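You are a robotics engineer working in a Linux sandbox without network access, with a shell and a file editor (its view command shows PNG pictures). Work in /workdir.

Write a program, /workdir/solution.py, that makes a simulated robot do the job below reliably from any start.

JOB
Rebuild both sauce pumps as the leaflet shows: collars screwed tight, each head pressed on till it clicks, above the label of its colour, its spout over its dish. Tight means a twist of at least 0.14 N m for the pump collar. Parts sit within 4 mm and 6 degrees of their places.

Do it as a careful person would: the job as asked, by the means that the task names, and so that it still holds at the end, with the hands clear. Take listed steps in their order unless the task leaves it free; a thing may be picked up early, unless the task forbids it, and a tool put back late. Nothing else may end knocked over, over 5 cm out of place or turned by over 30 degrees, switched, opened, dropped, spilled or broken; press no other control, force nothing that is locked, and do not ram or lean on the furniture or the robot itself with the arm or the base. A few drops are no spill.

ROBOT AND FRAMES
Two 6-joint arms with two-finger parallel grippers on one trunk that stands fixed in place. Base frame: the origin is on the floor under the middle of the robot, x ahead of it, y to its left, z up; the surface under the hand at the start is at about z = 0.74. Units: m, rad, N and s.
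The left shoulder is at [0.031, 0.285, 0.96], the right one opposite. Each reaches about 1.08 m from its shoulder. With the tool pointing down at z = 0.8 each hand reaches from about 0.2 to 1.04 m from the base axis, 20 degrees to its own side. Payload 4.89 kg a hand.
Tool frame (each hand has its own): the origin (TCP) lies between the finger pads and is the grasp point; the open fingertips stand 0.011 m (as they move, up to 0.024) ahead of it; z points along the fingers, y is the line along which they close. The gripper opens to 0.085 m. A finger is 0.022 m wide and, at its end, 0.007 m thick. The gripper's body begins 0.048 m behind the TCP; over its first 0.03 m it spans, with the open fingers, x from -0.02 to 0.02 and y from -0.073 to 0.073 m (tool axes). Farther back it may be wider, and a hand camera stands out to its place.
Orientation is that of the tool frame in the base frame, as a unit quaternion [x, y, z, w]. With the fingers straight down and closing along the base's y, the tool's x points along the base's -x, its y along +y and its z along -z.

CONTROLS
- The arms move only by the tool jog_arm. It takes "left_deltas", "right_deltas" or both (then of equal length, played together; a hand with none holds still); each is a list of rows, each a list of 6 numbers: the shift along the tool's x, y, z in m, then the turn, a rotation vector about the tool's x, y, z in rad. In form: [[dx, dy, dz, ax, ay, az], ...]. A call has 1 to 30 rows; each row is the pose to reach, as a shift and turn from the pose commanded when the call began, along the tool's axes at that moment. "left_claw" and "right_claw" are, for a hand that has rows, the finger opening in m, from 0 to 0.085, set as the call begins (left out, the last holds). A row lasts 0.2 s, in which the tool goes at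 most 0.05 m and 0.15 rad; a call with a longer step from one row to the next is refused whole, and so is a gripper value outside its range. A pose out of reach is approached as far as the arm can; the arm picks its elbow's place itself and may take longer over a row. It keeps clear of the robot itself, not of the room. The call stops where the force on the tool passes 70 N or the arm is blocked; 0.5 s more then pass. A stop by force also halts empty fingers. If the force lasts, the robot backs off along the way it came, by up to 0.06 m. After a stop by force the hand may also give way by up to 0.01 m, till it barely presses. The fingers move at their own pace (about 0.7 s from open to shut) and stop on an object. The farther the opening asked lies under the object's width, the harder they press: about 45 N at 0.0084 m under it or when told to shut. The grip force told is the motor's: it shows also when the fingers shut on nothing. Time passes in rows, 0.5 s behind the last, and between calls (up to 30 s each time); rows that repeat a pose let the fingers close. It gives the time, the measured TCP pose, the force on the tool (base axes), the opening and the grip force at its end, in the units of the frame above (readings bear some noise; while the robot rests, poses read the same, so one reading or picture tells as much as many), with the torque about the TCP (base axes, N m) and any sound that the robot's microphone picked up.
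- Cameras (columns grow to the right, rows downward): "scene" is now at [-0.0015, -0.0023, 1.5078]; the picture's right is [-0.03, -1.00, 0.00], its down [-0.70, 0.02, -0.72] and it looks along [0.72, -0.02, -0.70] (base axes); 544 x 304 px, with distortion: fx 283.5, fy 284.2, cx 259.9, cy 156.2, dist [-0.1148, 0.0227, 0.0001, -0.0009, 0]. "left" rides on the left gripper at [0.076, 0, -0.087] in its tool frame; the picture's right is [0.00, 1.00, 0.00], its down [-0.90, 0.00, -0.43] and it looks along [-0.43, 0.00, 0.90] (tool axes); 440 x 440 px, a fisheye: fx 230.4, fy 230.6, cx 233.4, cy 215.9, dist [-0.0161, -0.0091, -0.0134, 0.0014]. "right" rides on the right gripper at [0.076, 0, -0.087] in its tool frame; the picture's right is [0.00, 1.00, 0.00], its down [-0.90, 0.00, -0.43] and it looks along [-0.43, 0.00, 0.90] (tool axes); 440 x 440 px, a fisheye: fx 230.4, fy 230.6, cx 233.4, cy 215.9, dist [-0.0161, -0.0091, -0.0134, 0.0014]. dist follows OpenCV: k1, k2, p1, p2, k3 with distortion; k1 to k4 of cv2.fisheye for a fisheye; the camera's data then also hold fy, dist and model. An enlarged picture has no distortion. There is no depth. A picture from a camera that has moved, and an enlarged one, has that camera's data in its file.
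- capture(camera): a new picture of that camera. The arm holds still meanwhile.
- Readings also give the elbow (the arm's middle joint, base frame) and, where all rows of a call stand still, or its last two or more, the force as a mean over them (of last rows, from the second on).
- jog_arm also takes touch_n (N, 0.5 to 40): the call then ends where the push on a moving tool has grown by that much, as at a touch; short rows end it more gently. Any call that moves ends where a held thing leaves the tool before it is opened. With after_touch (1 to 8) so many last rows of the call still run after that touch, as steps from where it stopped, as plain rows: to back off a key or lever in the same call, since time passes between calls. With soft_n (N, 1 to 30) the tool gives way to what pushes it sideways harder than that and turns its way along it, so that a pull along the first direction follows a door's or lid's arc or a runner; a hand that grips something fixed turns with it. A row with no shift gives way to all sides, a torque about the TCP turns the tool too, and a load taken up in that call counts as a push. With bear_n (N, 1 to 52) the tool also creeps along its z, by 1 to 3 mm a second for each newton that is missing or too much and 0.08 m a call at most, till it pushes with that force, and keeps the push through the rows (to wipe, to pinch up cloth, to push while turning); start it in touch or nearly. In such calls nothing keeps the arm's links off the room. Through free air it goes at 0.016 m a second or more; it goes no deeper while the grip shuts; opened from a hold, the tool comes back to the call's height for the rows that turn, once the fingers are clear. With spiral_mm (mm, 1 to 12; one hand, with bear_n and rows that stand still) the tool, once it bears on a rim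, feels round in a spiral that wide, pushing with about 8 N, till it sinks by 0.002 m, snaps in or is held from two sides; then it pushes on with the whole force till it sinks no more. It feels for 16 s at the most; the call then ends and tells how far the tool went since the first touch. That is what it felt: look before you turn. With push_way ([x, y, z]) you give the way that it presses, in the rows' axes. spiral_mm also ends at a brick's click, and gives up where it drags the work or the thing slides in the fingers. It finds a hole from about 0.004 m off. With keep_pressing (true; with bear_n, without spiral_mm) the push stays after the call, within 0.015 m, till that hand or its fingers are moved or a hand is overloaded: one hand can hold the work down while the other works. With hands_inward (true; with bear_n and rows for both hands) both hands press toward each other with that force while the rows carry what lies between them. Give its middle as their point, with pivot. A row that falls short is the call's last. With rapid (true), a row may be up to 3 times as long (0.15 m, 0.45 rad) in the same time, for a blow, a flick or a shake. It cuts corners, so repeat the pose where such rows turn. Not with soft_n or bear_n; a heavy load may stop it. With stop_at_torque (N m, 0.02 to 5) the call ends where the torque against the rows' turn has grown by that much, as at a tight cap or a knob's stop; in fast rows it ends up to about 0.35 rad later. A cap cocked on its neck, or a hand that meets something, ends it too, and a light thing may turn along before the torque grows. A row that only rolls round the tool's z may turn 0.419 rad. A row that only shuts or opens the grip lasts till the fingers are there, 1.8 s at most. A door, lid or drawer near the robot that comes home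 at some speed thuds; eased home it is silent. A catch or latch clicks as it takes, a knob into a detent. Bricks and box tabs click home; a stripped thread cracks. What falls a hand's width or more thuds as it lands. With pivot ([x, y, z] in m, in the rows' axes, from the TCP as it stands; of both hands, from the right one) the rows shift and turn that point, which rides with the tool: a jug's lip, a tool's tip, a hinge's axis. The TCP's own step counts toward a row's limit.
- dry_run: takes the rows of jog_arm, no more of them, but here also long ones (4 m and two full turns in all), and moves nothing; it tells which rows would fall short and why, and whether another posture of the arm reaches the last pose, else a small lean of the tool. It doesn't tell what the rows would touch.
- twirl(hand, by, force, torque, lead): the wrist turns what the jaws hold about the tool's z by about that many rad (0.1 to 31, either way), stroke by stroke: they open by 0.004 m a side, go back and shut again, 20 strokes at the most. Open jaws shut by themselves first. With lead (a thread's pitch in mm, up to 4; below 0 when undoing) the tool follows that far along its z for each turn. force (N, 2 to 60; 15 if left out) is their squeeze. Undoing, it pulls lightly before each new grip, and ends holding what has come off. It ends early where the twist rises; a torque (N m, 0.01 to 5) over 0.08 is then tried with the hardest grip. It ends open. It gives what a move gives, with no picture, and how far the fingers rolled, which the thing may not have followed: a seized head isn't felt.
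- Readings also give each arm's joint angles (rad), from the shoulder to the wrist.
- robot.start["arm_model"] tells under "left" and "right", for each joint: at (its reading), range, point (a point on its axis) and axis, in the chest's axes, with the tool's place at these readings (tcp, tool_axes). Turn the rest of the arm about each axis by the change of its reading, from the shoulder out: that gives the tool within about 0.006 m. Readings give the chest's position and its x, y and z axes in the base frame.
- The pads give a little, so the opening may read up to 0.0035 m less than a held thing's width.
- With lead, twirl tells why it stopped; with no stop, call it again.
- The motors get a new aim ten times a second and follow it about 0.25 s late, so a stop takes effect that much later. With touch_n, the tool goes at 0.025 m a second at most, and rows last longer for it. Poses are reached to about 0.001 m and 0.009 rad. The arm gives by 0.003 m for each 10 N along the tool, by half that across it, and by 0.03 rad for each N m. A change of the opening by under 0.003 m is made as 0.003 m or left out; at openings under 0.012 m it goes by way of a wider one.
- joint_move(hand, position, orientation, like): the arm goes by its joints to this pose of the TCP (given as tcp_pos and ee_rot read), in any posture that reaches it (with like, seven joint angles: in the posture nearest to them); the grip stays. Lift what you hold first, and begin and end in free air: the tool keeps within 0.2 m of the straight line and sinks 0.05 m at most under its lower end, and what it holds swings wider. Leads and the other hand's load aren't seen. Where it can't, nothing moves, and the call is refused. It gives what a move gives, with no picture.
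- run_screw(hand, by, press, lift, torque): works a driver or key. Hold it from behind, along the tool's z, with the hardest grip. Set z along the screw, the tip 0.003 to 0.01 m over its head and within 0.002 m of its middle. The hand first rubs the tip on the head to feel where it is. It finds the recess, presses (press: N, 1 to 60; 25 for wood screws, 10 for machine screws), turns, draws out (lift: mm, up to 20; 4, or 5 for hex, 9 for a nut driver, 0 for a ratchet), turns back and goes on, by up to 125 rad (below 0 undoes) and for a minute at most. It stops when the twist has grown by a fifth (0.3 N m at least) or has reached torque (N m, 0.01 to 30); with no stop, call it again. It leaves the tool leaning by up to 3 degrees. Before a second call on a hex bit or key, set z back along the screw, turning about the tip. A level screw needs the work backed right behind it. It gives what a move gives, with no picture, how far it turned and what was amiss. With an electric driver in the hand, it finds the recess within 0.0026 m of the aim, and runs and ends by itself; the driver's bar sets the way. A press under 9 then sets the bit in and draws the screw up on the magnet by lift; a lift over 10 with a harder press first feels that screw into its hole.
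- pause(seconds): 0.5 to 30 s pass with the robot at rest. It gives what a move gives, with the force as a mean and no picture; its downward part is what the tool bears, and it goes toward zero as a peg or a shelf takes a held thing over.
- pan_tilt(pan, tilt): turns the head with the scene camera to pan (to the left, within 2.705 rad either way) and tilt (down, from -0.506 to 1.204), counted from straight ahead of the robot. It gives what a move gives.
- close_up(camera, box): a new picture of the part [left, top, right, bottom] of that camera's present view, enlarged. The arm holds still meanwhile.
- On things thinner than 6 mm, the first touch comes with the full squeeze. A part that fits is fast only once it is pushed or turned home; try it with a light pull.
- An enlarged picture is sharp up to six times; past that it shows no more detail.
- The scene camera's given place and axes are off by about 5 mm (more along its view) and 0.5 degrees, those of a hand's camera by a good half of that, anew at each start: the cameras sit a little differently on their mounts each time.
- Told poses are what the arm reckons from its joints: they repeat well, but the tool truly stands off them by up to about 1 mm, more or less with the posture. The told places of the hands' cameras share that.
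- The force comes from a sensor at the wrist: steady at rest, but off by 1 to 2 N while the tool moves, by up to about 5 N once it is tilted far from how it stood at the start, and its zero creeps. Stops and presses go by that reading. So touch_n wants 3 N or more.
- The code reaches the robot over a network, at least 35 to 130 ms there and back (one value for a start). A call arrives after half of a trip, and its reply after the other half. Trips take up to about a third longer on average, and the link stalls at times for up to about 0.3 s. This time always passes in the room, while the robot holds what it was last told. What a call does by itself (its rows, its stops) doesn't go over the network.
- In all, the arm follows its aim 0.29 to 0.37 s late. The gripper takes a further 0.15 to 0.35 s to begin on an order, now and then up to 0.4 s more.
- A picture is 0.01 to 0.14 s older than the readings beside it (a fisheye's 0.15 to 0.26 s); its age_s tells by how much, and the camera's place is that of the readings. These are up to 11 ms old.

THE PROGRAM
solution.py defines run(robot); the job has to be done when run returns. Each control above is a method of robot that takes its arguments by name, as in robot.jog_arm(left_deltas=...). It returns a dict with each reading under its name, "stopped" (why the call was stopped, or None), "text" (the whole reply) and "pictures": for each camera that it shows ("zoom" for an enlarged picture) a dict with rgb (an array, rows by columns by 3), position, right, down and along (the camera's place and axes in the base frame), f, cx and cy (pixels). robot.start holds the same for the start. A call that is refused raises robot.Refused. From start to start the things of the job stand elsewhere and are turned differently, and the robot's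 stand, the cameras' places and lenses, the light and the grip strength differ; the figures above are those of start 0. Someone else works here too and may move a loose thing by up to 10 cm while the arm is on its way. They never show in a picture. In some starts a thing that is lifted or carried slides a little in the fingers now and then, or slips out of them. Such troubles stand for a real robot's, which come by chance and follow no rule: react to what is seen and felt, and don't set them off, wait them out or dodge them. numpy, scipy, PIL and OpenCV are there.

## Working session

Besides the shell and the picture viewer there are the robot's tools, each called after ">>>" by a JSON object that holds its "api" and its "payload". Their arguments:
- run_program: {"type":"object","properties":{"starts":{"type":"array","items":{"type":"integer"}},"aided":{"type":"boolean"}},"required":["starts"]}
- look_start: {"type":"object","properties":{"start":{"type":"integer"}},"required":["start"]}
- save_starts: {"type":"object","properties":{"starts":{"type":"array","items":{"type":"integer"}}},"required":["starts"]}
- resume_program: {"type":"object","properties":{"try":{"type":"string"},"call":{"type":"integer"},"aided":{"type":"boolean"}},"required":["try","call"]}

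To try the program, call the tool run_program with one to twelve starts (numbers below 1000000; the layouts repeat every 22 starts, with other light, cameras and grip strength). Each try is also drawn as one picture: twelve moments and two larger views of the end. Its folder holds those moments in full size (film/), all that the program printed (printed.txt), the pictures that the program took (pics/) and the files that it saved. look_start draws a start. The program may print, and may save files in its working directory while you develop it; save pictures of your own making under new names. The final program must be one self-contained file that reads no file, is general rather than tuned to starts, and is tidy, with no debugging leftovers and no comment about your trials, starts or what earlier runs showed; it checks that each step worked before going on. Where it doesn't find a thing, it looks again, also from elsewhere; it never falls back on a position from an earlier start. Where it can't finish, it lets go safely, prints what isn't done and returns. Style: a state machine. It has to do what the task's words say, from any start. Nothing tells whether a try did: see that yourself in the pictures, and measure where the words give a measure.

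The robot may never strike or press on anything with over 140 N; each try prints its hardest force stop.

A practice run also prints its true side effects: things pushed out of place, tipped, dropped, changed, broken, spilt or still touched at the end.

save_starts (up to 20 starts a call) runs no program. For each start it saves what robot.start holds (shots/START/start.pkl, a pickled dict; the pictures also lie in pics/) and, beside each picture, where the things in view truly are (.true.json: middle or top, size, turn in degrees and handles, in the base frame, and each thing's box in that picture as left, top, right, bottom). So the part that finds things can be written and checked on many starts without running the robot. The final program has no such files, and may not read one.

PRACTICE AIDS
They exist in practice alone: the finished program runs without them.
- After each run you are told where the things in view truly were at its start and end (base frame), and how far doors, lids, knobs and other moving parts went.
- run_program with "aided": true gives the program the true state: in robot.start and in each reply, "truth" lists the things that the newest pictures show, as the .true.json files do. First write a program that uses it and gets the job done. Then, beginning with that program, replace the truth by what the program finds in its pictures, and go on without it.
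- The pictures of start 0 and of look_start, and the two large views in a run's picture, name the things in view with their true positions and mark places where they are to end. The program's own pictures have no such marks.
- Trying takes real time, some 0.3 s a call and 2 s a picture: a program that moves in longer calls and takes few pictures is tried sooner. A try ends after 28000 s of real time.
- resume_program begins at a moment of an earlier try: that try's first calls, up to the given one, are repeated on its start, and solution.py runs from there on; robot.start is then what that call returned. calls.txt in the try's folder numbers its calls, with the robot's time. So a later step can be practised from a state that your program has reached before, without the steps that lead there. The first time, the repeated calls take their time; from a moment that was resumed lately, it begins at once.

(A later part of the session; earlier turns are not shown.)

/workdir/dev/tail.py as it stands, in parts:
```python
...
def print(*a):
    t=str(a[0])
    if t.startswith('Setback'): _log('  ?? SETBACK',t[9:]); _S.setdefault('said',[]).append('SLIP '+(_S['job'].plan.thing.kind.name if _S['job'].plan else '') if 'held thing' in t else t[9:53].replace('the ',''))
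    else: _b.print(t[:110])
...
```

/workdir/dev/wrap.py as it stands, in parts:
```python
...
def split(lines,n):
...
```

```bash
cd /workdir && cat src/d_vision.py src/c_zgripper.py; cat dev/tail.py dev/sf.py dev/lib.py dev/press.py
```

```text
# ---------------------------------------------------------------------------------------------
# Fitting a shape's edges to pictures
# ---------------------------------------------------------------------------------------------

class View:
    """An enlarged picture with its camera pose and the solids that stand in its way."""

    def __init__(self, picture, camera, blockers=NOTHING):
        self.image = np.log(np.asarray(picture["rgb"], np.float32) + 12)
        self.focal = picture["f"]
        self.centre = np.array([picture["cx"], picture["cy"]]) - 0.5
        self.camera, self.eye, self.blockers = camera, camera[:3, 3], blockers

    def project(self, points):
        seen = local(self.camera, points)
        return (self.centre + self.focal * seen[..., :2] / np.maximum(seen[..., 2:], 1e-3)).astype(np.float32)

    def covers(self, points, border=4):
        pixels = self.project(points)
        return ((pixels > border) & (pixels < np.array(self.image.shape[1::-1]) - 1 - border)).all(axis=-1)

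    def sample(self, image, points):
        """Values of an image at a two-dimensional array of points."""
        return cv2.remap(image, self.project(points), None, cv2.INTER_LINEAR, borderMode=cv2.BORDER_REPLICATE)

    def outline(self, shape, at, around):
        """The shape's edge samples that this view shows: their points, tangents and normals."""
        centre, tangent, wire = place(at, shape.edges[:, :3]), shape.edges[:, 3:6] @ at[:3, :3].T, shape.edges[:, 6:]
        side = np.cross(tangent, self.eye - centre)
        apart = length(side)[:, None] + 1e-9
        sine = np.clip(wire / apart, -1, 1)
        normal = (side * np.sqrt(1 - sine ** 2) + np.cross(side, tangent) * sine) / apart
        point = centre + wire * normal
        rows = np.flatnonzero(self.covers(point) & (apart[:, 0] > 0.2 * length(self.eye - centre)))
        if len(rows):
            solids = shape.solids.moved(at).grown(-0.4 * MM) + (self.blockers + around).grown(1.2 * MM)
            rows = rows[~solids.hide(self.eye, point[rows])]
        return point[rows], tangent[rows], normal[rows]


PROFILE = np.linspace(-1, 1, 41)


class Evidence:
    """The picture edges found across each visible edge sample of a shape at a guessed pose."""

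    def __init__(self, shape, at, views, around, reach):
        parts = [self._measure(view, *view.outline(shape, at, around), reach) for view in views]
        parts = [part for part in parts if part is not None]
        self.count = sum(len(part[0]) for part in parts)
        if self.count:
            self.points, self.normals, self.pixel, self.offsets, self.strengths = map(np.concatenate, zip(*parts))

    @staticmethod
    def _measure(view, points, tangents, normals, reach):
        if len(points) < 6:
            return None
        pixel = local(view.camera, points)[:, 2] / view.focal
        step = np.maximum(reach, 5 * pixel) * (PROFILE[1] - PROFILE[0])
        spread = max(1.0, 0.8 * float(np.median(step / pixel)))
        image = cv2.GaussianBlur(view.image, (0, 0), 0.7 * spread)
        across = points[:, None] + normals[:, None] * (step[:, None] * PROFILE / (PROFILE[1] - PROFILE[0]))[..., None]
        along = tangents * (1.5 * spread * pixel)[:, None]
        before, middle, after = (view.sample(image, across + k * along[:, None]) for k in (-1, 0, 1))
        slope = length(np.gradient(before + middle + after, axis=1)) / 3 * (spread * pixel / step)[:, None]
        skew = length(after - before) / 3
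        left, top, right = slope[:, :-2], slope[:, 1:-1], slope[:, 2:]
        power = np.maximum(top ** 2 - 2 * skew[:, 1:-1] ** 2, 0)
        peak = (top > left) & (top >= right)
        strength = np.where(peak, power / (power + 0.025 ** 2), 0) * (0.6 + 0.4 * top / (top + 0.1))
        shift = np.clip(0.5 * (right - left) / np.maximum(2 * top - left - right, 1e-9), -0.5, 0.5)
        offset = (np.arange(top.shape[1]) - top.shape[1] // 2 + shift) * step[:, None]
        best = np.argsort(-strength, axis=1)[:, :5]
        return points, normals, pixel, np.take_along_axis(offset, best, 1), np.take_along_axis(strength, best, 1)

    def levers(self, pivot):
        """How far each sample moves across its edge for a shift and turn in the pivot's axes."""
        normals = self.normals @ pivot[:3, :3]
        return np.hstack([normals, np.cross(local(pivot, self.points), normals)])

    def support(self, moves, width):
        """For each sample and picture edge, how well they meet after the samples' moves."""
        return self.strengths * np.exp(-0.5 * ((moves[..., None] - self.offsets) / width[:, None]) ** 2)


class Fit:
    """The pose near a guess at which a shape's edges match the pictures best.

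    The play gives the expected error of the guess: three shifts and three turns in the axes of
    the pivot. The match is the share of the visible edges that the pictures confirm, in the
    direction where it is least. The score is that share over all edges, and lower where little
    of the shape is in view.
    """

    def __init__(self, shape, guess, views, play, pivot=None, around=NOTHING, reach=6 * MM):
        pivot = guess if pivot is None else pivot
        play, change = np.asarray(play, float), np.zeros(6)
        random = np.random.default_rng(0)
        self.pose, self.match, self.score, self.count = guess, 0.0, 0.0, 0
        for span in (reach, reach / 2, 1.5 * MM, 1.5 * MM):
            seen = Evidence(shape, self.pose, views, around, span)
            if seen.count < 12:
                return
            moved = pivot @ pose(change[:3] * play[:3])
            levers = seen.levers(moved) * play
            step = np.zeros(6)
            if span > 2 * MM:
                step = self._explore(seen, levers, change, span, random)
            for width in span * np.array([0.2, 0.2, 0.14, 0.14, 0.1, 0.1]):
                step = self._settle(seen, levers, change, step, np.maximum(width, 0.9 * seen.pixel))
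            change = change + step
            self.pose = rigid(pivot @ pose(change[:3] * play[:3], change[3:] * play[3:]) @ inverse(pivot) @ guess)
        self.count = seen.count
        width = np.maximum(0.35 * MM, 0.7 * seen.pixel)
        hits, *misses = seen.support(levers @ step + np.array([[0], [-4], [-3], [3], [4]]) * width, width).max(axis=2)
        hits -= 0.6 * np.mean(misses, axis=0)
        across = np.linalg.svd(seen.normals, full_matrices=False)[2][:2]
        facing = (seen.normals @ across.T @ circle(1 / MM, 0, 16)[:8, :2].T) ** 4
        weakest = ((hits @ facing + 4 * hits.mean()) / (facing.sum(axis=0) + 4)).min()
        self.match = float(weakest) * min(1.0, seen.count / 30)
        self.score = float(hits.mean()) * min(1.0, seen.count / 30) * min(1.0, seen.count / (0.5 * len(shape.edges)))

    @staticmethod
    def _explore(seen, levers, change, span, random):
        """A random search that narrows round its best trials."""
        width = np.maximum(0.18 * span, seen.pixel)
        scale = np.minimum(1.2, 0.45 * span / (np.sqrt((levers ** 2).mean(axis=0)) * 1.4 + 1e-9))
        table = seen.support(PROFILE[:, None] * span, width).max(axis=2)
        best = np.zeros((1, 6))
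        for shrink in (1.0, 0.4, 0.2):
            parents = best[random.integers(len(best), size=500)]
            trials = np.vstack([best, parents + random.normal(size=(500, 6)) * scale * shrink])
            cells = np.rint((trials @ levers.T / span + 1) * (len(PROFILE) // 2))
            cells = np.clip(cells, 0, len(PROFILE) - 1).astype(int)
            merit = table[cells, np.arange(seen.count)].mean(axis=1) - 0.004 * ((trials + change) ** 2).sum(axis=1)
            best = trials[np.argsort(-merit)[:12]]
        return best[0]

    @staticmethod
    def _settle(seen, levers, change, step, width):
        """One round of robust least squares."""
        support = seen.support(levers @ step, width)
        total = support.sum(axis=1)
        aim = (support * seen.offsets).sum(axis=1) / (total + 1e-9)
        weight = total / (total + 0.3) * np.minimum(total, 1) / width ** 2 * min(1.0, 30 / seen.count)
        return np.linalg.solve(levers.T * weight @ levers + np.eye(6), levers.T @ (weight * aim) - change)
# ---------------------------------------------------------------------------------------------
# The robot's body
# ---------------------------------------------------------------------------------------------

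WIDE_OPEN = 0.085
CAMERA_PITCH = math.asin(0.43)
CAMERA = pose((0.076, 0, -0.087)) @ turn_y(-CAMERA_PITCH) @ turn_z(math.pi / 2)
CAMERA_BODY = box((35, 112), (-26, 26), (-140, -76))

PAD_EDGES = np.concatenate([
    line((11.45, 43.9, -25), (11.45, 43.9, 6), 12), line((11.45, 49, -25), (11.45, 49, 6), 12),
    line((11.45, 44.5, -26.7), (11.45, 48.5, -26.7), 8), line((11.45, 44, 6.9), (11.45, 48.5, 6.9), 8),
    line((-10.55, 42.5, -25), (-10.55, 42.5, 3), 16), line((-10.55, 42.8, -26.65), (-10.55, 44, -26.65), 5),
    line((6.95, 56.3, -21), (6.95, 56.3, -11), 6), line((6.95, 53, 4.8), (6.95, 54.2, 4.8), 4),
    line((6.95, 45, -26.65), (6.95, 48, -26.65), 5)])
OPEN_PADS = Shape([tube(38, (-120, -80))], [PAD_EDGES, PAD_EDGES * [1, -1, 1, 1, -1, 1, 1]])


def fingertips(opening):
    """How far the fingertips stand ahead of the tool point."""
    return math.sqrt(0.0571 ** 2 - (opening / 2 - 0.0052) ** 2) - 0.0327


@functools.lru_cache(maxsize=None)
def fingers(opening):
    """The parts of the hand that its camera sees, in the tool frame."""
    half, tip = opening / 2 / MM, fingertips(opening) / MM
    return sum((box(x, sorted(side * value for value in y), z) for side in (1, -1) for x, y, z in (
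        ((-11, 11), (half, half + 7), (tip - 38, tip)),
        ((-8, 8), (half + 7, half + 14), (tip - 38, tip - 5)),
        ((-20, 20), (half + 1, half + 15), (tip - 52, tip - 35)),
        ((-20, 20), (half + 1, 55 + half / 2), (-85, tip - 44)))), box((-20, 20), (-38, 38), (-80, -48)))


@functools.lru_cache(maxsize=None)
def gripper(opening):
    """The hand without its camera, in the tool frame."""
    half, tip = opening / 2 / MM, fingertips(opening) / MM
    links = [box((-20, 20), sorted((side * max(0.0, half / 2 - 4), side * (half + 1))), (-85, tip - 44))
             for side in (1, -1)]
    return sum(links, fingers(opening) + tube(44, (-305, -72)) + box((-63, -30), (-28, 28), (-130, -70)))


class Arm:
    """Closed-form inverse kinematics, elbow up. The left arm is the right one's mirror image."""

    def __init__(self, model, chest):
        point, axis = np.array(model["point"]), np.array(model["axis"])
        self.mirror = np.array([1.0, math.copysign(1.0, axis[0, 2]), 1.0])
        self.base = point[0] + chest
        self.range = np.array(model["range"])[[0, 1, 3, 4, 5, 6]] + (0.08, -0.08)
        self.upper = length(np.cross(point[3] - point[1], axis[1]))
        self.fore = length(np.cross(point[4] - point[3], axis[1]))
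        self.link = abs((point[6] - point[5]) @ axis[5])
        self.offset = abs((point[5] - point[0]) @ axis[1])
        self.hand = abs((np.array(model["tcp"]) - point[5]) @ axis[6])

    def solve(self, tool):
        """Joint angles for a tool pose. Beyond its reach the arm comes out stretched."""
        x, z = (tool[:3, 0] * self.mirror).tolist(), (tool[:3, 2] * self.mirror).tolist()
        wx, wy, wz = ((tool[:3, 3] - self.base - self.hand * tool[:3, 2]) * self.mirror).tolist()
        pan = math.atan2(wy, wx) - math.asin(self.offset / max(math.hypot(wx, wy), self.offset))
        c, s = math.cos(pan), math.sin(pan)
        bend = math.acos(min(1.0, max(-1.0, c * z[1] - s * z[0])))
        pitch = math.atan2(-c * z[0] - s * z[1], -z[2])
        link = (c * math.cos(pitch), s * math.cos(pitch), -math.sin(pitch))
        out, up = c * wx + s * wy - self.link * math.cos(pitch), wz - self.link * link[2]
        cosine = (out ** 2 + up ** 2 - self.upper ** 2 - self.fore ** 2) / (2 * self.upper * self.fore)
        cosine = min(1.0, max(-1.0, cosine))
        elbow = math.acos(cosine)
        raised = math.atan2(out, up) - math.atan2(self.fore * math.sin(elbow), self.upper + self.fore * cosine)
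        across = (link[1] * z[2] - link[2] * z[1], link[2] * z[0] - link[0] * z[2], link[0] * z[1] - link[1] * z[0])
        roll = math.atan2(sum(a * b for a, b in zip(x, across)), -sum(a * b for a, b in zip(x, link)))
        return pan, raised, elbow, raised + elbow - pitch, bend, roll

    def strain(self, tool, elbow=0.3):
        """How awkward a tool pose is; infinite where the arm cannot or should not take it."""
        joints = self.solve(tool)
        if (not elbow <= joints[2] < 2.6 or not 0.5 < joints[4] < math.pi - 0.5 or tool[1, 3] * self.mirror[1] > 0.36
                or not all(low < angle < high for angle, (low, high) in zip(joints, self.range.tolist()))):
            return math.inf
        return max(0.0, 0.7 - joints[2]) + 0.03 * abs(joints[5]) + max(0.0, abs(joints[5]) - 2.6)

    def links(self, tool):
        """The wrist and the forearm."""
        pan, raised, elbow, flex = self.solve(tool)[:4]
        out = np.array([math.cos(pan), math.sin(pan), 0.0]) * self.mirror
        aside = np.array([-math.sin(pan), math.cos(pan), 0.0]) * self.mirror
        link = out * math.cos(raised + elbow - flex) - UP * math.sin(raised + elbow - flex)
        fore = out * math.sin(raised + elbow) + UP * math.cos(raised + elbow)
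        middle = tool[:3, 3] - self.hand * tool[:3, 2] - self.link * link
        frames = [frame(middle + 0.05 * link, aside, np.cross(link, aside), link),
                  frame(middle - 0.07 * aside, link, np.cross(aside, link), aside),
                  frame(middle - self.offset * aside - self.fore / 2 * fore, aside, np.cross(fore, aside), fore)]
        return Solids(frames, [(0.045, 0.045, 0.11), (0.048, 0.048, 0.125), (0.052, 0.052, self.fore / 2)],
                      [True] * 3, [0] * 3)

    def line(self, start, goal, step=0.044, turn=0.135):
        """Poses along a straight move, rolled the way that keeps the last joint in its range."""
        swing = between(start[:3, 2], goal[:3, 2])
        swung = swing @ start
        swung[:3, 3] = goal[:3, 3]
        first = self.solve(start)[5]
        roll = (self.solve(goal)[5] - first - wrap(self.solve(swung)[5] - first)) * self.mirror[1]
        swing = rotation_vector(swing)
        count = math.ceil(max(1, length(goal[:3, 3] - start[:3, 3]) / step, math.hypot(length(swing), roll) / turn))
        poses = []
        for share in np.arange(1, count + 1) / count:
            poses.append(pose(turn=swing * share) @ start @ turn_z(roll * share))
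            poses[-1][:3, 3] = start[:3, 3] * (1 - share) + goal[:3, 3] * share
        return poses


# ===== development only: logging =====
import time as _time, pickle as _pickle, traceback as _tb
_LOG=open('log.txt','w'); _FITS=[]; _S={'t':0.0,'n':0,'pic':0,'state':'','job':None,'truth':[]}; _T0=_time.time()
def _v(a,k=1,d=1): return '['+' '.join('%.*f'%(d,x*k) for x in np.ravel(a))+']'
def _log(*a): _LOG.write(' '.join(map(str,a))+'\n'); _LOG.flush()
class _Robot:
    def __init__(s,r): s._r=r; s.start=r.start; s.Refused=r.Refused
    def __getattr__(s,name):
        def call(**kw):
            r=getattr(s._r,name)(**kw); _S['n']+=1; _S['t']=r.get('time_s',_S['t'])
            if name=='close_up':
                _S['pic']+=1; r['pictures']['zoom']['num']=_S['n']
            if r.get('truth'):
                _S['truth']=r['truth']
                if _S['state']=='survey' and name=='close_up':
                    for t in r['truth']: _S['seen'][t['name'],tuple(np.round(t['centre'],2))]=t
            if name!='close_up':
                h=kw.get('hand') or ('left' if 'left_deltas' in kw else 'right'); o={k:v for k,v in kw.items() if 'deltas' not in k and k!='rapid'}
                extra=[l[:110] for l in r['text'].split('\n') if any(w in l for w in('heard','reach','other arm','rolled','strokes','short','since'))]
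                if _S['state'] not in('survey','calibrate') or extra or r['stopped']:
                  _log('      #%d %.0fs %s %s n%d'%(_S['n'],_S['t'],name[:5],h[0],len(kw.get(h+'_deltas',[]))),o or '',_v(r[h+'_tcp_pos'],1000),'F',_v(r[h+'_contact_force']),'T',_v(r[h+'_wrist_torque'],1,2),'w%.1f/%.0f'%(r[h+'_grip_width']*1000,r[h+'_gripper_force']),(r['stopped'] or '')[:60],extra or '')
            return r
        return call
_vi=View.__init__
def _vinit(s,picture,*a,**k): _vi(s,picture,*a,**k); s.num=picture.get('num'); s.rgb=picture['rgb']
View.__init__=_vinit
_NAMES={id(k.shape):n for n,k in KINDS.items()}; _NAMES[id(OPEN_PADS)]='pads'; _NAMES.update({id(c):'spring' for c in COILS})
_TN={'dish':'drip dish','lid':'pump lid','barrel':'pump barrel','ball':'valve ball','spring':'pump spring','piston':'pump piston','collar':'pump collar','red head':'red pump head','cream head':'cream pump head','stand':'twin pump stand'}
_TC={'dish':(0,0,8.5),'lid':(0,0,13),'barrel':(0,0,61),'ball':(0,0,8),'spring':(0,0,25),'piston':(0,0,44.5),'collar':(0,0,8.5),'red head':(0,-42,23),'cream head':(0,-42,23),'stand':(0,0,52.5)}
_PICS={}
_OPT=eval('''@OPT@''')
_fi=Fit.__init__
def _finit(s,shape,guess,views,play,pivot=None,around=NOTHING,reach=6*MM):
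    _fi(s,shape,guess,views,play,pivot,around,reach)
    if _S['state']=='survey' : return
    n=_NAMES[id(shape)]; pv=guess if pivot is None else pivot; d=inverse(pv)@s.pose@inverse(guess)@pv; e=''
    if n in _TN:
        c=place(s.pose,np.array(_TC[n])*MM); T=[t for t in _S['truth'] if t['name']==_TN[n]]
        if T:
            t=min(T,key=lambda t:length(c-t['centre'])); e='err'+_v(c-t['centre'],1000)+' yaw %.1f/%s tilt %.1f/%s'%(math.degrees(heading(s.pose)),t['yaw'],math.degrees(lean(s.pose)),t.get('tilt',0))
    _log('    fit%d %s %s m%.2f n%d'%(len(_FITS),n,[v.num for v in views],s.match,s.count),'d',_v(d[:3,3],1000),_v(rotation_vector(d),57.3),'at',_v(s.pose[:3,3]-(0,0,TABLE),1000),e)
    for v in views:
        if v.num not in _PICS: _PICS[v.num]=cv2.imencode('.png',np.asarray(v.rgb,np.uint8))[1]
    _FITS.append(dict(name=n,state=_S['state'],guess=guess,play=play,pivot=pivot,around=vars(around),reach=reach,pose=s.pose,match=s.match,count=s.count,
        views=[dict(num=v.num,f=v.focal,centre=v.centre,camera=v.camera,blockers=vars(v.blockers)) for v in views],truth=_S['truth']))
Fit.__init__=_finit
def _wrapstate(name):
    f=getattr(Job,name)
    def g(s):
        _S['state']=name; p=s.plan; _S['seen']={} if name=='survey' else _S.get('seen')
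        _log('%s %.0fs (real %.0f)'%(name.upper(),_S['t'],_time.time()-_T0), '' if not p or name not in('approach','recover') else '%s %s pitch %.0f at %s -> %s %s cost %.2f'%(p.thing.kind.name,p.hand,math.degrees(p.grasp.pitch),_v(p.thing.pose[:3,3],1000,0),p.seat,_v(p.goal[:3,3],1000,0),p.cost))
        if name=='insert' and _OPT.get('yaw') and p.seat and 'head' in p.thing.kind.name and not _S.get(('yaw',p.thing.kind.name)):
            _S['yaw',p.thing.kind.name]=y=_random.choice((-1,1))*_random.uniform(.08,_OPT['yaw']); s.plan=p._replace(goal=p.goal@turn_z(y)); _log('  YAW OFFSET %.1f'%math.degrees(y)); s.hand.move(s.hover())
        if name=='insert' and _OPT.get('flange') and p.seat and p.thing.kind.name=='barrel':
            y=_random.choice((-1,1))*_random.uniform(.07,_OPT['flange']); s.plan=p._replace(goal=p.goal@turn_z(y)); _log('  FLANGE OFFSET %.1f'%math.degrees(y)); s.hand.move(s.hover())
        if name=='grip' and _OPT.get('high') and p.seat and p.thing.kind.name=='piston' and p.grasp.cost<.5 and not _S.get(('high',p.seat.side)):
            _S['high',p.seat.side]=y=_random.uniform(.012,_OPT['high']); p.thing.pose=lift(y)@p.thing.pose; _log('  GRIP HIGH %.1f'%(y*1000))
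        try: r=f(s)
        except Exception as e: _log('  !! TROUBLE',repr(e)); raise
        if name=='make_room': _S.setdefault('said',[]).append('ROOM:'+r.name)
        if name=='tighten' and _OPT.get('strip'):
            h=s.hand; h.move(h.tool@lift(.05))
            for tq in (.3,.4,.55,.75,1.0): h.read(s.robot.twirl(hand=h.name,by=3.0,force=15.0,torque=tq,lead=3.0))
            h.move(backed(h.tool))
        if name=='tighten' and _OPT.get('probe'):
            h=s.hand; h.move(h.tool@lift(.05)); op=h.width; h.set_opening(.03); t0=h.tool; z0=s.robot.pause(seconds=.6)[h.name+'_wrist_torque'][2]; out=[]
            for k in range(1,16):
                q=jog({h:[h.tool@turn_z(.012)]*3}); tz=q[h.name+'_wrist_torque'][2]-z0
                out.append('%.3f:%.2f'%(rotation_vector(inverse(t0)@h.tool)[2],tz))
                if abs(tz)>.27: break
            _log('  PROBE',' '.join(out)); h.set_opening(.054); h.move(backed(h.tool))
        if name=='survey':
            mine=[(_TN[t.kind.name],place(t.pose,np.array(_TC[t.kind.name])*MM),t) for t in s.world.things if t.kind.name in _TN]
            true=[t for t in _S['seen'].values() if t['name'] in _TN.values()]
            same=lambda m,t: m[0]==t['name'] and length(m[1]-t['centre'])<.012
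            _log('  found:','; '.join('%s %s %.2f%s'%(m[2].kind.name,_v(m[1],1000,0),m[2].score,' FALSE' if true and not any(same(m,t) for t in true) else ' lying') for m in mine if m[2] not in s.world.seated() and (lean(m[2].pose)>.5 or true and not any(same(m,t) for t in true))),
                 '| true:','; '.join('%s %s tilt %s%s'%(t['name'],_v(t['centre'],1000,0),t.get('tilt',0),'' if any(same(m,t) for m in mine) else ' MISSED') for t in true if t.get('tilt',0)>8 or not any(same(m,t) for m in mine)))
            _S.setdefault('truths',[]).append(true)
            _S.setdefault('worlds',[]).append(([(t.kind.name,t.pose,t.score) for t in s.world.things],s.world.top))
        return r
    setattr(Job,name,g)
for _s in State:
    if _s is not State.DONE: _wrapstate(_s.name.lower())
_sinit=Search.__init__
def _search_init(s,views,*a):
    _S.setdefault('surveys',[]).append([dict(num=v.num,f=v.focal,centre=v.centre,camera=v.camera,blockers=vars(v.blockers)) for v in views])
    for v in views: _PICS[v.num]=cv2.imencode('.png',np.asarray(v.rgb,np.uint8))[1]
    _sinit(s,views,*a)
Search.__init__=_search_init
import random as _random
_mv=Hand.move
def _move(s,*corners):
    job=_S['job']
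    at_lift=_S['state']=='grip'; far=length(corners[-1][:3,3]-s.tool[:3,3])>.1
    if job.taken and s is job.hand and any(k in job.plan.thing.kind.name for k in _OPT.get('kinds',('',))) and _S.get('drops',0)<_OPT.get('most',6) and _random.random()<(_OPT.get('lift',0) if at_lift else _OPT.get('drop',0) if far and _S['state'] in('carry','aim') else 0):
        path=s.path(corners); k=len(path) if at_lift else _random.randrange(int(len(path)*_OPT.get('late',0)),len(path)); _S['drops']=_S.get('drops',0)+1
        if k>2: jog({s:path[:k-2]})
        jog({s:path[max(0,k-2):k+2]},**{s.name+'_claw':job.plan.grasp.opening})
        if not s.is_at(path[min(k+1,len(path)-1)]): raise Trouble('drop and stop')
        _log('  DROP',job.plan.thing.kind.name,_v(job.held_pose()[:3,3]-(0,0,TABLE),1000,0),'stand-rel',_v(local(job.world.stand.pose,job.held_pose()[:3,3]),1000,0))
        s.set_opening(max(0.0,job.plan.grasp.width-PINCH))
        raise Trouble('drop '+job.plan.thing.kind.name)
    return _mv(s,*corners)
Hand.move=_move
_fl=Hand.feel
def _feel(s,*corners,force=6.0):
    job=_S['job']; key=('ins',job.plan and job.plan.thing.kind.name.split()[-1])
    if _S['state']=='insert' and job.plan.seat and len(corners)==2 and _S.get(key,0)<_OPT.get('each',1) and _S.get('drops',0)<_OPT.get('most',6) and any(k in job.plan.thing.kind.name for k in _OPT.get('kinds',('',))) and _random.random()<_OPT.get('ins',0):
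        _S[key]=_S.get(key,0)+1; _S['drops']=_S.get('drops',0)+1; a,b=corners; u=_random.uniform(0.1,0.8)
        at=lift((b-a)[2,3]*u)@a; c=(at@inverse(job.plan.grasp.tool))[:3,3]
        if job.plan.thing.kind.name=='barrel': at=turned_about(c,turn_z(_random.choice((-1,1))*_random.uniform(.05,.5)))@at
        _fl(s,at); _log('  DROP in insert',job.plan.thing.kind.name,'%.2f'%u)
        s.set_opening(job.plan.grasp.opening); s.set_opening(max(0.0,job.plan.grasp.width-PINCH)); return True
    return _fl(s,*corners,force=force)
Hand.feel=_feel
import builtins as _b
def print(*a):
    t=str(a[0])
    if t.startswith('Setback'): _log('  ?? SETBACK',t[9:]); _S.setdefault('said',[]).append('SLIP '+(_S['job'].plan.thing.kind.name if _S['job'].plan else '') if 'held thing' in t else t[9:53].replace('the ',''))
    else: _b.print(t[:110])
def run(robot):
    try: _S['job']=Job(_Robot(robot)); _S['job'].run()
    except Exception: _log(_tb.format_exc()); _b.print(_tb.format_exc()[-700:])
    _b.print('; '.join(k+('' if n==1 else ' x%d'%n) for k,n in ((k,len(list(g))) for k,g in itertools.groupby(_S.get('said',[])))))
    print('sim %.0f s, real %.0f s, %d calls, %d pics'%(_S['t'],_time.time()-_T0,_S['n'],_S['pic']))
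    _pickle.dump(dict(fits=_FITS,pics=_PICS,surveys=_S.get('surveys'),worlds=_S.get('worlds'),truths=_S.get('truths')),open('fits.pkl','wb'))
"""sf.py RUN fit-numbers...: draws fits (guess red, result green)"""
from lib import *
import glob
SHAPES={n:k.shape for n,k in KINDS.items()}; SHAPES['pads']=OPEN_PADS
def load(run): return pickle.load(open(glob.glob(f'/workdir/runs/*{run}/fits.pkl')[0],'rb'))
def solids(d): return Solids(*d.values())
def mkview(D,v):
    w=View(dict(rgb=cv2.imdecode(D['pics'][v['num']],1),f=v['f'],cx=v['centre'][0]+.5,cy=v['centre'][1]+.5),v['camera'],solids(v['blockers'])); w.num=v['num']; return w
if __name__=='__main__':
    ims=[]; raw='raw' in sys.argv
    for a in sys.argv[1:]:
        if a=='raw': continue
        if 'start' in a: D=load(a); continue
        f=D['fits'][int(a)]
        for v in f['views']:
            w=mkview(D,v); im=draw(w,[] if raw else [(SHAPES[f['name']],f['guess'],(255,0,0)),(SHAPES[f['name']],f['pose'],(0,255,0))],around=solids(f['around']))
            cv2.putText(im,'%s %s %.2f'%(a,f['name'],f['match']),(4,16),0,0.55,(255,255,0),2); ims.append(im)
    save(ims,cols=min(len(ims),4 if len(ims)>6 else 3),size=440 if len(ims)<=6 else 360)
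import glob,sys,time,pickle
sys.path.insert(0,'/workdir/dev'); sys.path.insert(0,'/workdir')
from v import *
for _f in sorted(glob.glob('/workdir/src/*.py')): exec(compile(open(_f).read().replace('self.edges = np.concatenate(edges)','self.edges = np.concatenate(edges); self.groups = np.repeat(np.arange(len(edges)),[len(e) for e in edges])'),_f,'exec'))
np.set_printoptions(precision=2,suppress=True,linewidth=170)
def told(z):
    R=np.column_stack([z['right'],z['down'],z['along']]); U,_,Vt=np.linalg.svd(R); T=np.eye(4); T[:3,:3]=U@Vt; T[:3,3]=z['position']; return T
def draw(view,items,scale=1,around=None):
    im=np.clip(np.exp(view.image)-12,0,255).astype(np.uint8)
    im=cv2.resize(im,None,fx=scale,fy=scale,interpolation=cv2.INTER_CUBIC)
    for shape,at,col in items:
        p,t,n=view.outline(shape,at,around or NOTHING)
        for u in view.project(p): cv2.circle(im,tuple(int(round(x*16)) for x in (u+0.5)*scale-0.5),int(16*0.9),col,-1,cv2.LINE_AA,4)
    return im
_CAL=pickle.load(open('/workdir/dev/calibf.pkl','rb'))
def E_of(i,h): p=_CAL[i,h]; return pose(p[:3]*MM,p[3:6]*1e-3)
def mount_of(V,h):
    M=np.array([inverse(z['tool'])@told(z) for z in V if z['hand']==h]); T=np.eye(4); T[:3,3]=M[:,:3,3].mean(0); T[:3,:3]=Rotation.from_matrix(M[:,:3,:3]).mean().as_matrix(); return T
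def cview(i,z): return View(z,told(z)@E_of(i,z['hand']))
def ortho(view,at,xr,yr,res,grid=5,gain=1):
    xs=np.arange(xr[0],xr[1],res); ys=np.arange(yr[1],yr[0],-res); X,Y=np.meshgrid(xs,ys)
    P=place(at,np.stack([X,Y,0*X],-1)*MM)
    im=np.clip((np.exp(view.sample(view.image,P))-12)*gain,0,255).astype(np.uint8); ov=im.copy()
    for k in range(int(np.ceil(xr[0]/grid)),int(xr[1]/grid)+1): c=int(round((k*grid-xr[0])/res)); cv2.line(ov,(c,0),(c,len(ys)),(255,255,0),1)
    for k in range(int(np.ceil(yr[0]/grid)),int(yr[1]/grid)+1): c=int(round((yr[1]-k*grid)/res)); cv2.line(ov,(0,c),(len(xs),c),(255,255,0),1)
    im=cv2.addWeighted(im,0.8,ov,0.2,0)
    for k in range(int(np.ceil(xr[0]/grid)),int(xr[1]/grid)+1):
        if k%2==0: cv2.putText(im,str(k*grid),(int((k*grid-xr[0])/res)-8,10),0,0.35,(255,0,0),1)
    for k in range(int(np.ceil(yr[0]/grid)),int(yr[1]/grid)+1):
        if k%2==0: cv2.putText(im,str(k*grid),(0,int((yr[1]-k*grid)/res)+3),0,0.35,(255,0,0),1)
    return im
import lay
def truth_of(i,V=None):
    out={}
    for t in lay.things(i)+[t for z in (V or views(i)) for t in z['truth']]:
        k=next((k for k in out if k[0]==t['name'] and length(np.subtract(k[1],t['centre']))<0.01),(t['name'],tuple(t['centre']))); out[k]=t
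    return list(out.values())

SH={'drip dish':(DISH,(0,0,8.5)),'pump lid':(LID,(0,0,13)),'pump barrel':(BARREL,(0,0,61)),'valve ball':(BALL,(0,0,8)),'pump spring':(SPRING,(0,0,25)),'pump piston':(PISTON,(0,0,44.5)),'pump collar':(COLLAR,(0,0,8.5)),'red pump head':(RED_HEAD,(0,-42,23)),'cream pump head':(CREAM_HEAD,(0,-42,23)),'twin pump stand':(STAND,(0,0,52.5))}
def true_pose(t):
    """only for upright things"""
    T=pose((*t['centre'][:2],t['foot_top_z'][0]))@turn_z(math.radians(t['yaw'])); c=SH[t['name']][1]
    return T@pose((-c[0]*MM,-c[1]*MM,0))
import re,glob,sys
for f in sorted(f for r in sys.argv[1:] for f in glob.glob(f'/workdir/runs/{r}_start*/log.txt')):
    out=[]; cur=None
    for l in open(f):
        if re.match(r'[A-Z]',l):
            if cur: out.append(' '.join(cur))
            cur=[] if l.startswith('PRESS') else None
        elif cur is not None and '#' in l and 'claw' not in l:
            m=re.search(r' ([\d.]+)\] F \[(\S+) (\S+) (\S+)\]',l); cur.append('%.0f%s'%(float(m.group(4)),'*' if 'snap' in l else ''))
    print(f.split('/')[3],' | '.join(out))
```

```bash
cd /workdir && python3 dev/press.py '01*' '02*' '03*' | awk 'NF>1' | cut -c1-130 | awk '{n=split($0,a,"|"); bad=0; for(i=1;i<=n;i++) if (a[i]!~/\*/) bad=1; tot++; if(bad) print} END{print tot}'; grep -n "pads" runs/036_start116/log.txt runs/036_start115/log.txt
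```

```text
021_start55 14 22 21 4 | 14 24 36 38* 24 4
025_start84 14 24* 22 4 | 18 18 4 | 13 20* 20 3 | 17 22 9
025_start85 13 22* 20 3 | 18 20 2 | 12 19* 19 6 | 16 18 5
025_start88 14 25 34* 22 6 | 18 20 4 | 14 22* 21 4 | 19 21 4
025_start89 15 28* 26 8 | 18 19 3 | 12 24 31* 25 8 | 18 19 4
025_start90 19 32 38* 27 9 | 18 20 4 | 14 27 34* 23 4 | 19 19 4
025_start91 15 23* 22 4 | 19 32 25 9 | 15 27* 25 11 | 18 19 6
036_start115 17 25 38 38 24 9 | 13 22* 22 5
93
runs/036_start116/log.txt:2:    fit0 pads [2, 3, 7, 8] m0.74 n304 d [0.1 -1.6 4.5] [0.0 0.0 -0.0] at [-0.5 0.2 -735.2] 
runs/036_start116/log.txt:3:    fit1 pads [2, 3, 7, 8] m0.75 n304 d [-0.0 0.0 -0.0] [-0.1 -0.0 -0.0] at [-0.5 0.2 -735.2] 
runs/036_start116/log.txt:4:    fit2 pads [4, 5, 9, 10] m0.24 n304 d [-0.4 3.8 0.5] [-0.1 -0.0 0.0] at [-3.7 -0.4 -741.3] 
runs/036_start116/log.txt:5:    fit3 pads [4, 5, 9, 10] m0.24 n304 d [-0.0 0.0 -0.0] [0.0 -0.0 0.1] at [-3.7 -0.4 -741.3] 
runs/036_start115/log.txt:2:    fit0 pads [2, 3, 7, 8] m0.72 n304 d [4.5 0.2 -3.8] [-0.0 0.0 -0.2] at [1.5 4.7 -743.6] 
runs/036_start115/log.txt:3:    fit1 pads [2, 3, 7, 8] m0.74 n304 d [-0.0 -0.0 0.0] [0.0 0.0 -0.0] at [1.4 4.6 -743.5] 
runs/036_start115/log.txt:4:    fit2 pads [4, 5, 9, 10] m0.74 n304 d [-0.0 -1.1 5.7] [0.1 0.0 -0.0] at [-1.3 -0.0 -734.2] 
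runs/036_start115/log.txt:5:    fit3 pads [4, 5, 9, 10] m0.73 n304 d [0.0 0.0 0.0] [-0.0 0.2 0.0] at [-1.3 -0.0 -734.2] 
```

```bash
cd /workdir && grep -h "pads" runs/*/log.txt | awk '{print $0}' | python3 -c "
import sys,re
import numpy as np
R=[];F=[]
for l in sys.stdin:
    m=re.search(r'fit(\d+) pads .*? m([\d.-]+) n(\d+) d \[(.*?)\] \[(.*?)\]',l)
    if m: (R if int(m.group(1))%2==0 else F).append([float(m.group(2))]+list(map(float,m.group(4).split()))+list(map(float,m.group(5).split())))
R=np.array(R);F=np.array(F)
np.set_printoptions(precision=2,suppress=True,linewidth=150)
print(len(R),len(F))
print('rough match',np.sort(R[:,0])[:20]); print('fine match',np.sort(F[:,0])[:20], np.median(F[:,0]))
print('rough d std',R[:,1:].std(0),'max',abs(R[:,1:]).max(0),'mean',R[:,1:].mean(0))
print('fine d std',F[:,1:].std(0),'max',abs(F[:,1:]).max(0))
"; grep -n -A45 "^PRESS" runs/036_start115/log.txt | cut -c1-210
```

```text
238 238
rough match [0.24 0.68 0.68 0.68 0.68 0.68 0.68 0.69 0.69 0.69 0.69 0.69 0.69 0.69 0.69 0.69 0.7  0.7  0.7  0.7 ]
fine match [0.24 0.67 0.68 0.69 0.69 0.69 0.69 0.69 0.69 0.69 0.7  0.7  0.7  0.7  0.7  0.7  0.7  0.7  0.7  0.7 ] 0.75
rough d std [1.74 1.6  3.31 0.06 0.08 0.15] max [5.5 4.9 9.6 0.2 0.2 0.4] mean [ 0.94  0.63  1.12  0.    0.02 -0.01]
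fine d std [0.03 0.03 0.02 0.08 0.12 0.09] max [0.1 0.1 0.1 0.2 0.4 0.2]
781:PRESS 795s (real 851) 
782-      #342 797s jog_a r n6  [839.8 -40.1 970.9] F [-0.5 -0.6 17.3] T [-0.02 0.02 -0.01] w39.5/36  
783-      #343 798s jog_a r n5  [840.4 -40.7 968.6] F [-2.5 -0.7 25.3] T [0.06 0.03 0.01] w39.5/36  
784-      #344 800s jog_a r n6  [840.6 -40.7 966.9] F [-3.0 -1.3 37.9] T [0.04 0.10 0.01] w39.5/36  
785-      #345 802s jog_a r n5  [842.2 -40.3 960.6] F [0.4 0.0 37.5] T [0.07 -0.09 0.02] w39.5/35  
786-      #346 804s jog_a r n5  [842.0 -40.3 960.5] F [0.8 0.7 24.4] T [0.11 -0.18 0.00] w39.5/35  
787-      #347 806s jog_a r n7  [841.1 -40.6 960.4] F [2.4 1.7 8.6] T [0.16 -0.26 0.00] w39.5/34  
788-RELEASE 806s (real 879) 
789-      #348 808s jog_a r n1 {'right_claw': 0.052000000000000005} [841.1 -40.6 960.4] F [-0.1 0.0 1.3] T [0.02 0.01 -0.01] w52.1/0  
790-      #349 809s jog_a r n4  [832.0 -37.7 1005.3] F [-0.1 -0.7 0.8] T [0.11 -0.01 -0.01] w52.1/0  
791-      #350 810s jog_a r n3  [833.0 -37.9 1009.2] F [0.2 0.0 0.2] T [0.00 0.02 -0.02] w52.1/0  
792-INSPECT 810s (real 883) 
793-    fit429 red head [351] m0.46 n118 d [1.2 -1.2 4.8] [-2.8 2.2 -0.0] at [844.9 -42.1 170.0] 
794-    fit430 red head [351] m0.48 n117 d [2.1 3.2 4.2] [-3.0 1.8 -6.3] at [845.2 -42.3 169.8] 
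795-    fit431 red head [351] m0.47 n118 d [0.8 -5.9 5.3] [-3.0 2.6 6.2] at [844.7 -42.2 170.1] 
796-      #352 813s jog_a r n7  [837.4 -138.3 1093.7] F [0.9 1.6 0.1] T [-0.20 0.12 0.04] w52.1/0  
797-    fit432 red head [351, 353] m0.59 n229 d [-2.7 0.2 10.1] [-3.1 6.3 -1.1] at [840.8 -41.7 172.3] 
798-    fit433 red head [351, 353] m0.60 n229 d [-2.0 4.7 9.9] [-3.5 6.3 -7.4] at [840.7 -41.8 172.3] 
799-    fit434 red head [351, 353] m0.60 n229 d [-2.9 -4.4 10.3] [-2.8 6.4 5.2] at [840.8 -41.6 172.4] 
800-CHOOSE 813s (real 886) 
801-APPROACH 813s (real 886) cream head left pitch -10 at [646 432 740] -> cream head of the left pump [852 70 917] cost 0.45
802-      #354 814s jog_a l n1 {'left_claw': 0.052000000000000005} [450.2 619.0 1120.2] F [0.0 -0.1 -0.2] T [0.02 0.01 0.00] w52.1/0  
803-      #355 818s jog_a r n17  [450.0 -619.8 1119.0] F [-0.1 -0.1 0.3] T [0.02 -0.02 -0.01] w52.1/0  
804-      #356 821s jog_a l n11  [634.1 433.6 841.6] F [-0.3 -0.1 0.7] T [0.00 -0.01 0.00] w52.1/0  
805-    fit435 cream head [357] m0.51 n119 d [-0.9 0.0 1.2] [0.8 1.4 0.3] at [645.3 431.7 1.0] err[-0.2 0.4 1.1] yaw -20.8/-21.0 tilt 1.0/0
806-    fit436 cream head [357] m0.32 n117 d [-2.3 0.9 0.9] [1.1 1.3 -1.8] at [645.4 431.9 0.9] err[2.7 -0.5 0.7] yaw -16.6/-21.0 tilt 1.0/0
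807-    fit437 cream head [357] m0.38 n118 d [-0.6 -0.1 1.1] [0.8 1.4 0.8] at [645.3 431.8 1.0] err[-4.1 2.1 1.1] yaw -26.6/-21.0 tilt 1.0/0
808-GRIP 821s (real 891) 
809-      #358 825s jog_a l n9 {'touch_n': 6.0} [644.0 431.9 794.4] F [-0.5 -0.1 0.7] T [0.01 -0.05 0.01] w52.1/0  
810-      #359 826s jog_a l n1 {'left_claw': 0.03} [644.1 432.0 794.4] F [-0.2 0.0 0.4] T [0.04 -0.02 0.01] w39.1/34  
811-      #360 828s jog_a l n4  [671.5 431.9 829.4] F [-0.5 0.4 -0.5] T [-0.05 -0.06 -0.02] w39.1/34  
812-CARRY 828s (real 894) 
813-      #361 836s jog_a l n28  [822.3 72.7 998.7] F [0.4 0.1 -0.5] T [0.00 0.08 -0.01] w39.1/33  
814-    fit438 piston [362] m0.52 n49 d [-0.3 0.9 0.1] [-0.1 0.0 -0.0] at [852.7 69.3 95.1] err[-0.3 0.4 0.6] yaw 24.6/-7.0 tilt 0.1/0
815-    fit439 cream head [363] m0.42 n87 d [0.8 0.0 0.5] [-0.0 -0.0 0.0] at [822.6 71.0 204.8] err[-0.2 0.9 0.9] yaw -95.2/-95.0 tilt 0.2/1
816-    fit440 cream head [363] m0.27 n87 d [0.8 0.0 0.5] [-0.0 -0.0 -0.4] at [822.6 71.0 204.8] err[-0.3 -4.1 1.0] yaw -88.5/-95.0 tilt 0.2/1
817-    fit441 cream head [363] m0.27 n87 d [0.7 0.0 0.5] [0.0 -0.0 0.2] at [822.6 70.9 204.8] err[0.6 5.5 0.9] yaw -101.7/-95.0 tilt 0.2/1
818-    fit442 cream head [363] m0.42 n88 d [0.9 0.1 0.6] [-0.0 -0.5 -0.1] at [822.7 70.8 204.8] err[-0.1 0.7 0.8] yaw -95.1/-95.0 tilt 0.5/1
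819-    fit443 cream head [363] m0.38 n87 d [0.9 -0.0 0.7] [-0.0 -0.6 5.2] at [823.2 70.8 204.6] err[-0.0 -0.1 0.0] yaw -94.0/-95.0 tilt 1.0/1
820-    fit444 cream head [363] m0.30 n88 d [0.8 0.1 0.6] [-0.0 -0.4 -5.5] at [822.2 70.7 204.7] err[-0.2 1.3 1.4] yaw -96.0/-95.0 tilt 1.2/1
821-    fit445 cream head [363] m0.42 n88 d [0.9 0.1 0.5] [-0.0 -0.5 -0.0] at [822.7 70.8 204.8] err[-0.1 0.8 0.8] yaw -95.1/-95.0 tilt 0.6/1
822-    fit446 cream head [363] m0.40 n87 d [0.8 -0.0 0.8] [-0.0 -0.7 5.2] at [823.2 70.6 204.6] err[-0.0 -0.2 -0.1] yaw -94.0/-95.0 tilt 1.1/1
823-    fit447 cream head [363] m0.27 n88 d [0.7 0.1 0.8] [-0.0 -0.6 -5.5] at [822.2 70.5 204.6] err[-0.2 1.2 1.2] yaw -96.1/-95.0 tilt 1.2/1
824-    fit448 cream head [363] m0.21 n90 d [-5.7 -0.0 -6.0] [0.0 0.4 -0.7] at [823.2 66.1 197.3] err[0.5 -4.7 -6.3] yaw -94.5/-95.0 tilt 0.5/1
825-    fit449 cream head [363] m0.24 n89 d [-5.4 0.1 -6.3] [-0.1 0.1 4.3] at [824.3 66.4 197.6] err[1.1 -5.4 -6.9] yaw -93.1/-95.0 tilt 0.7/1
826-    fit450 cream head [363] m0.09 n100 d [-0.7 -0.0 -0.5] [0.1 0.9 -5.0] at [821.8 70.4 191.0] err[-0.4 0.9 -12.0] yaw -96.6/-95.0 tilt 1.4/1
--
844:PRESS 840s (real 914) 
845-      #367 842s jog_a l n6  [852.2 70.8 969.0] F [-1.1 2.4 12.9] T [0.07 0.16 -0.02] w39.1/33  
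846-      #368 844s jog_a l n6  [852.3 70.6 964.2] F [-2.3 2.7 21.8] T [0.02 0.18 -0.01] w39.1/33  ['heard: snap']
847-      #369 845s jog_a l n2  [852.3 70.5 964.2] F [-2.0 2.5 21.7] T [0.01 0.21 -0.01] w39.1/34  
848-      #370 847s jog_a l n6  [852.6 70.7 964.3] F [0.0 0.2 4.7] T [-0.08 0.04 0.00] w39.1/34  
849-RELEASE 847s (real 931) 
850-      #371 849s jog_a l n1 {'left_claw': 0.052000000000000005} [852.7 70.7 964.3] F [0.4 0.3 -0.2] T [-0.03 0.06 -0.01] w52.1/0  
851-      #372 850s jog_a l n4  [851.4 79.2 1011.0] F [0.3 0.3 -0.3] T [-0.04 0.04 -0.03] w52.1/0  
852-INSPECT 850s (real 935) 
853-    fit464 cream head [373] m0.43 n118 d [0.0 0.6 -0.4] [0.8 -0.5 0.5] at [852.8 69.5 170.4] err[-0.2 0.0 0.2] yaw -95.2/-95.0 tilt 0.7/0
854-    fit465 cream head [373] m0.42 n115 d [0.8 4.8 -0.6] [0.4 -0.6 -5.7] at [852.9 69.2 170.3] err[-0.1 -0.1 -0.1] yaw -95.1/-95.0 tilt 0.6/0
855-    fit466 cream head [373] m0.41 n117 d [-0.8 -3.4 0.4] [1.0 0.4 6.1] at [852.2 69.6 170.5] err[-0.3 0.6 1.0] yaw -95.8/-95.0 tilt 0.9/0
856-      #374 853s jog_a l n7  [746.1 -15.6 1105.2] F [-0.7 0.3 0.5] T [-0.05 -0.07 -0.02] w52.1/0  
857-    fit467 cream head [373, 375] m0.44 n229 d [0.5 -0.1 -1.4] [1.2 -0.7 0.5] at [853.3 68.8 169.5] err[0.2 -0.8 -0.8] yaw -95.1/-95.0 tilt 1.2/0
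858-    fit468 cream head [373, 375] m0.44 n229 d [1.1 4.3 -1.4] [1.1 -0.7 -5.8] at [853.3 68.7 169.5] err[0.2 -0.8 -0.9] yaw -95.1/-95.0 tilt 1.0/0
859-    fit469 cream head [373, 375] m0.45 n230 d [0.3 -4.6 -1.4] [1.5 -0.8 6.8] at [853.3 69.0 169.6] err[0.2 -0.8 -0.8] yaw -95.1/-95.0 tilt 1.4/0
860-CHOOSE 853s (real 938) 
861-FINISH 853s (real 938) 
862-      #376 857s jog_a l n18  [451.6 620.9 1122.9] F [0.1 -0.1 -0.5] T [0.01 0.02 0.01] w52.1/0  
```

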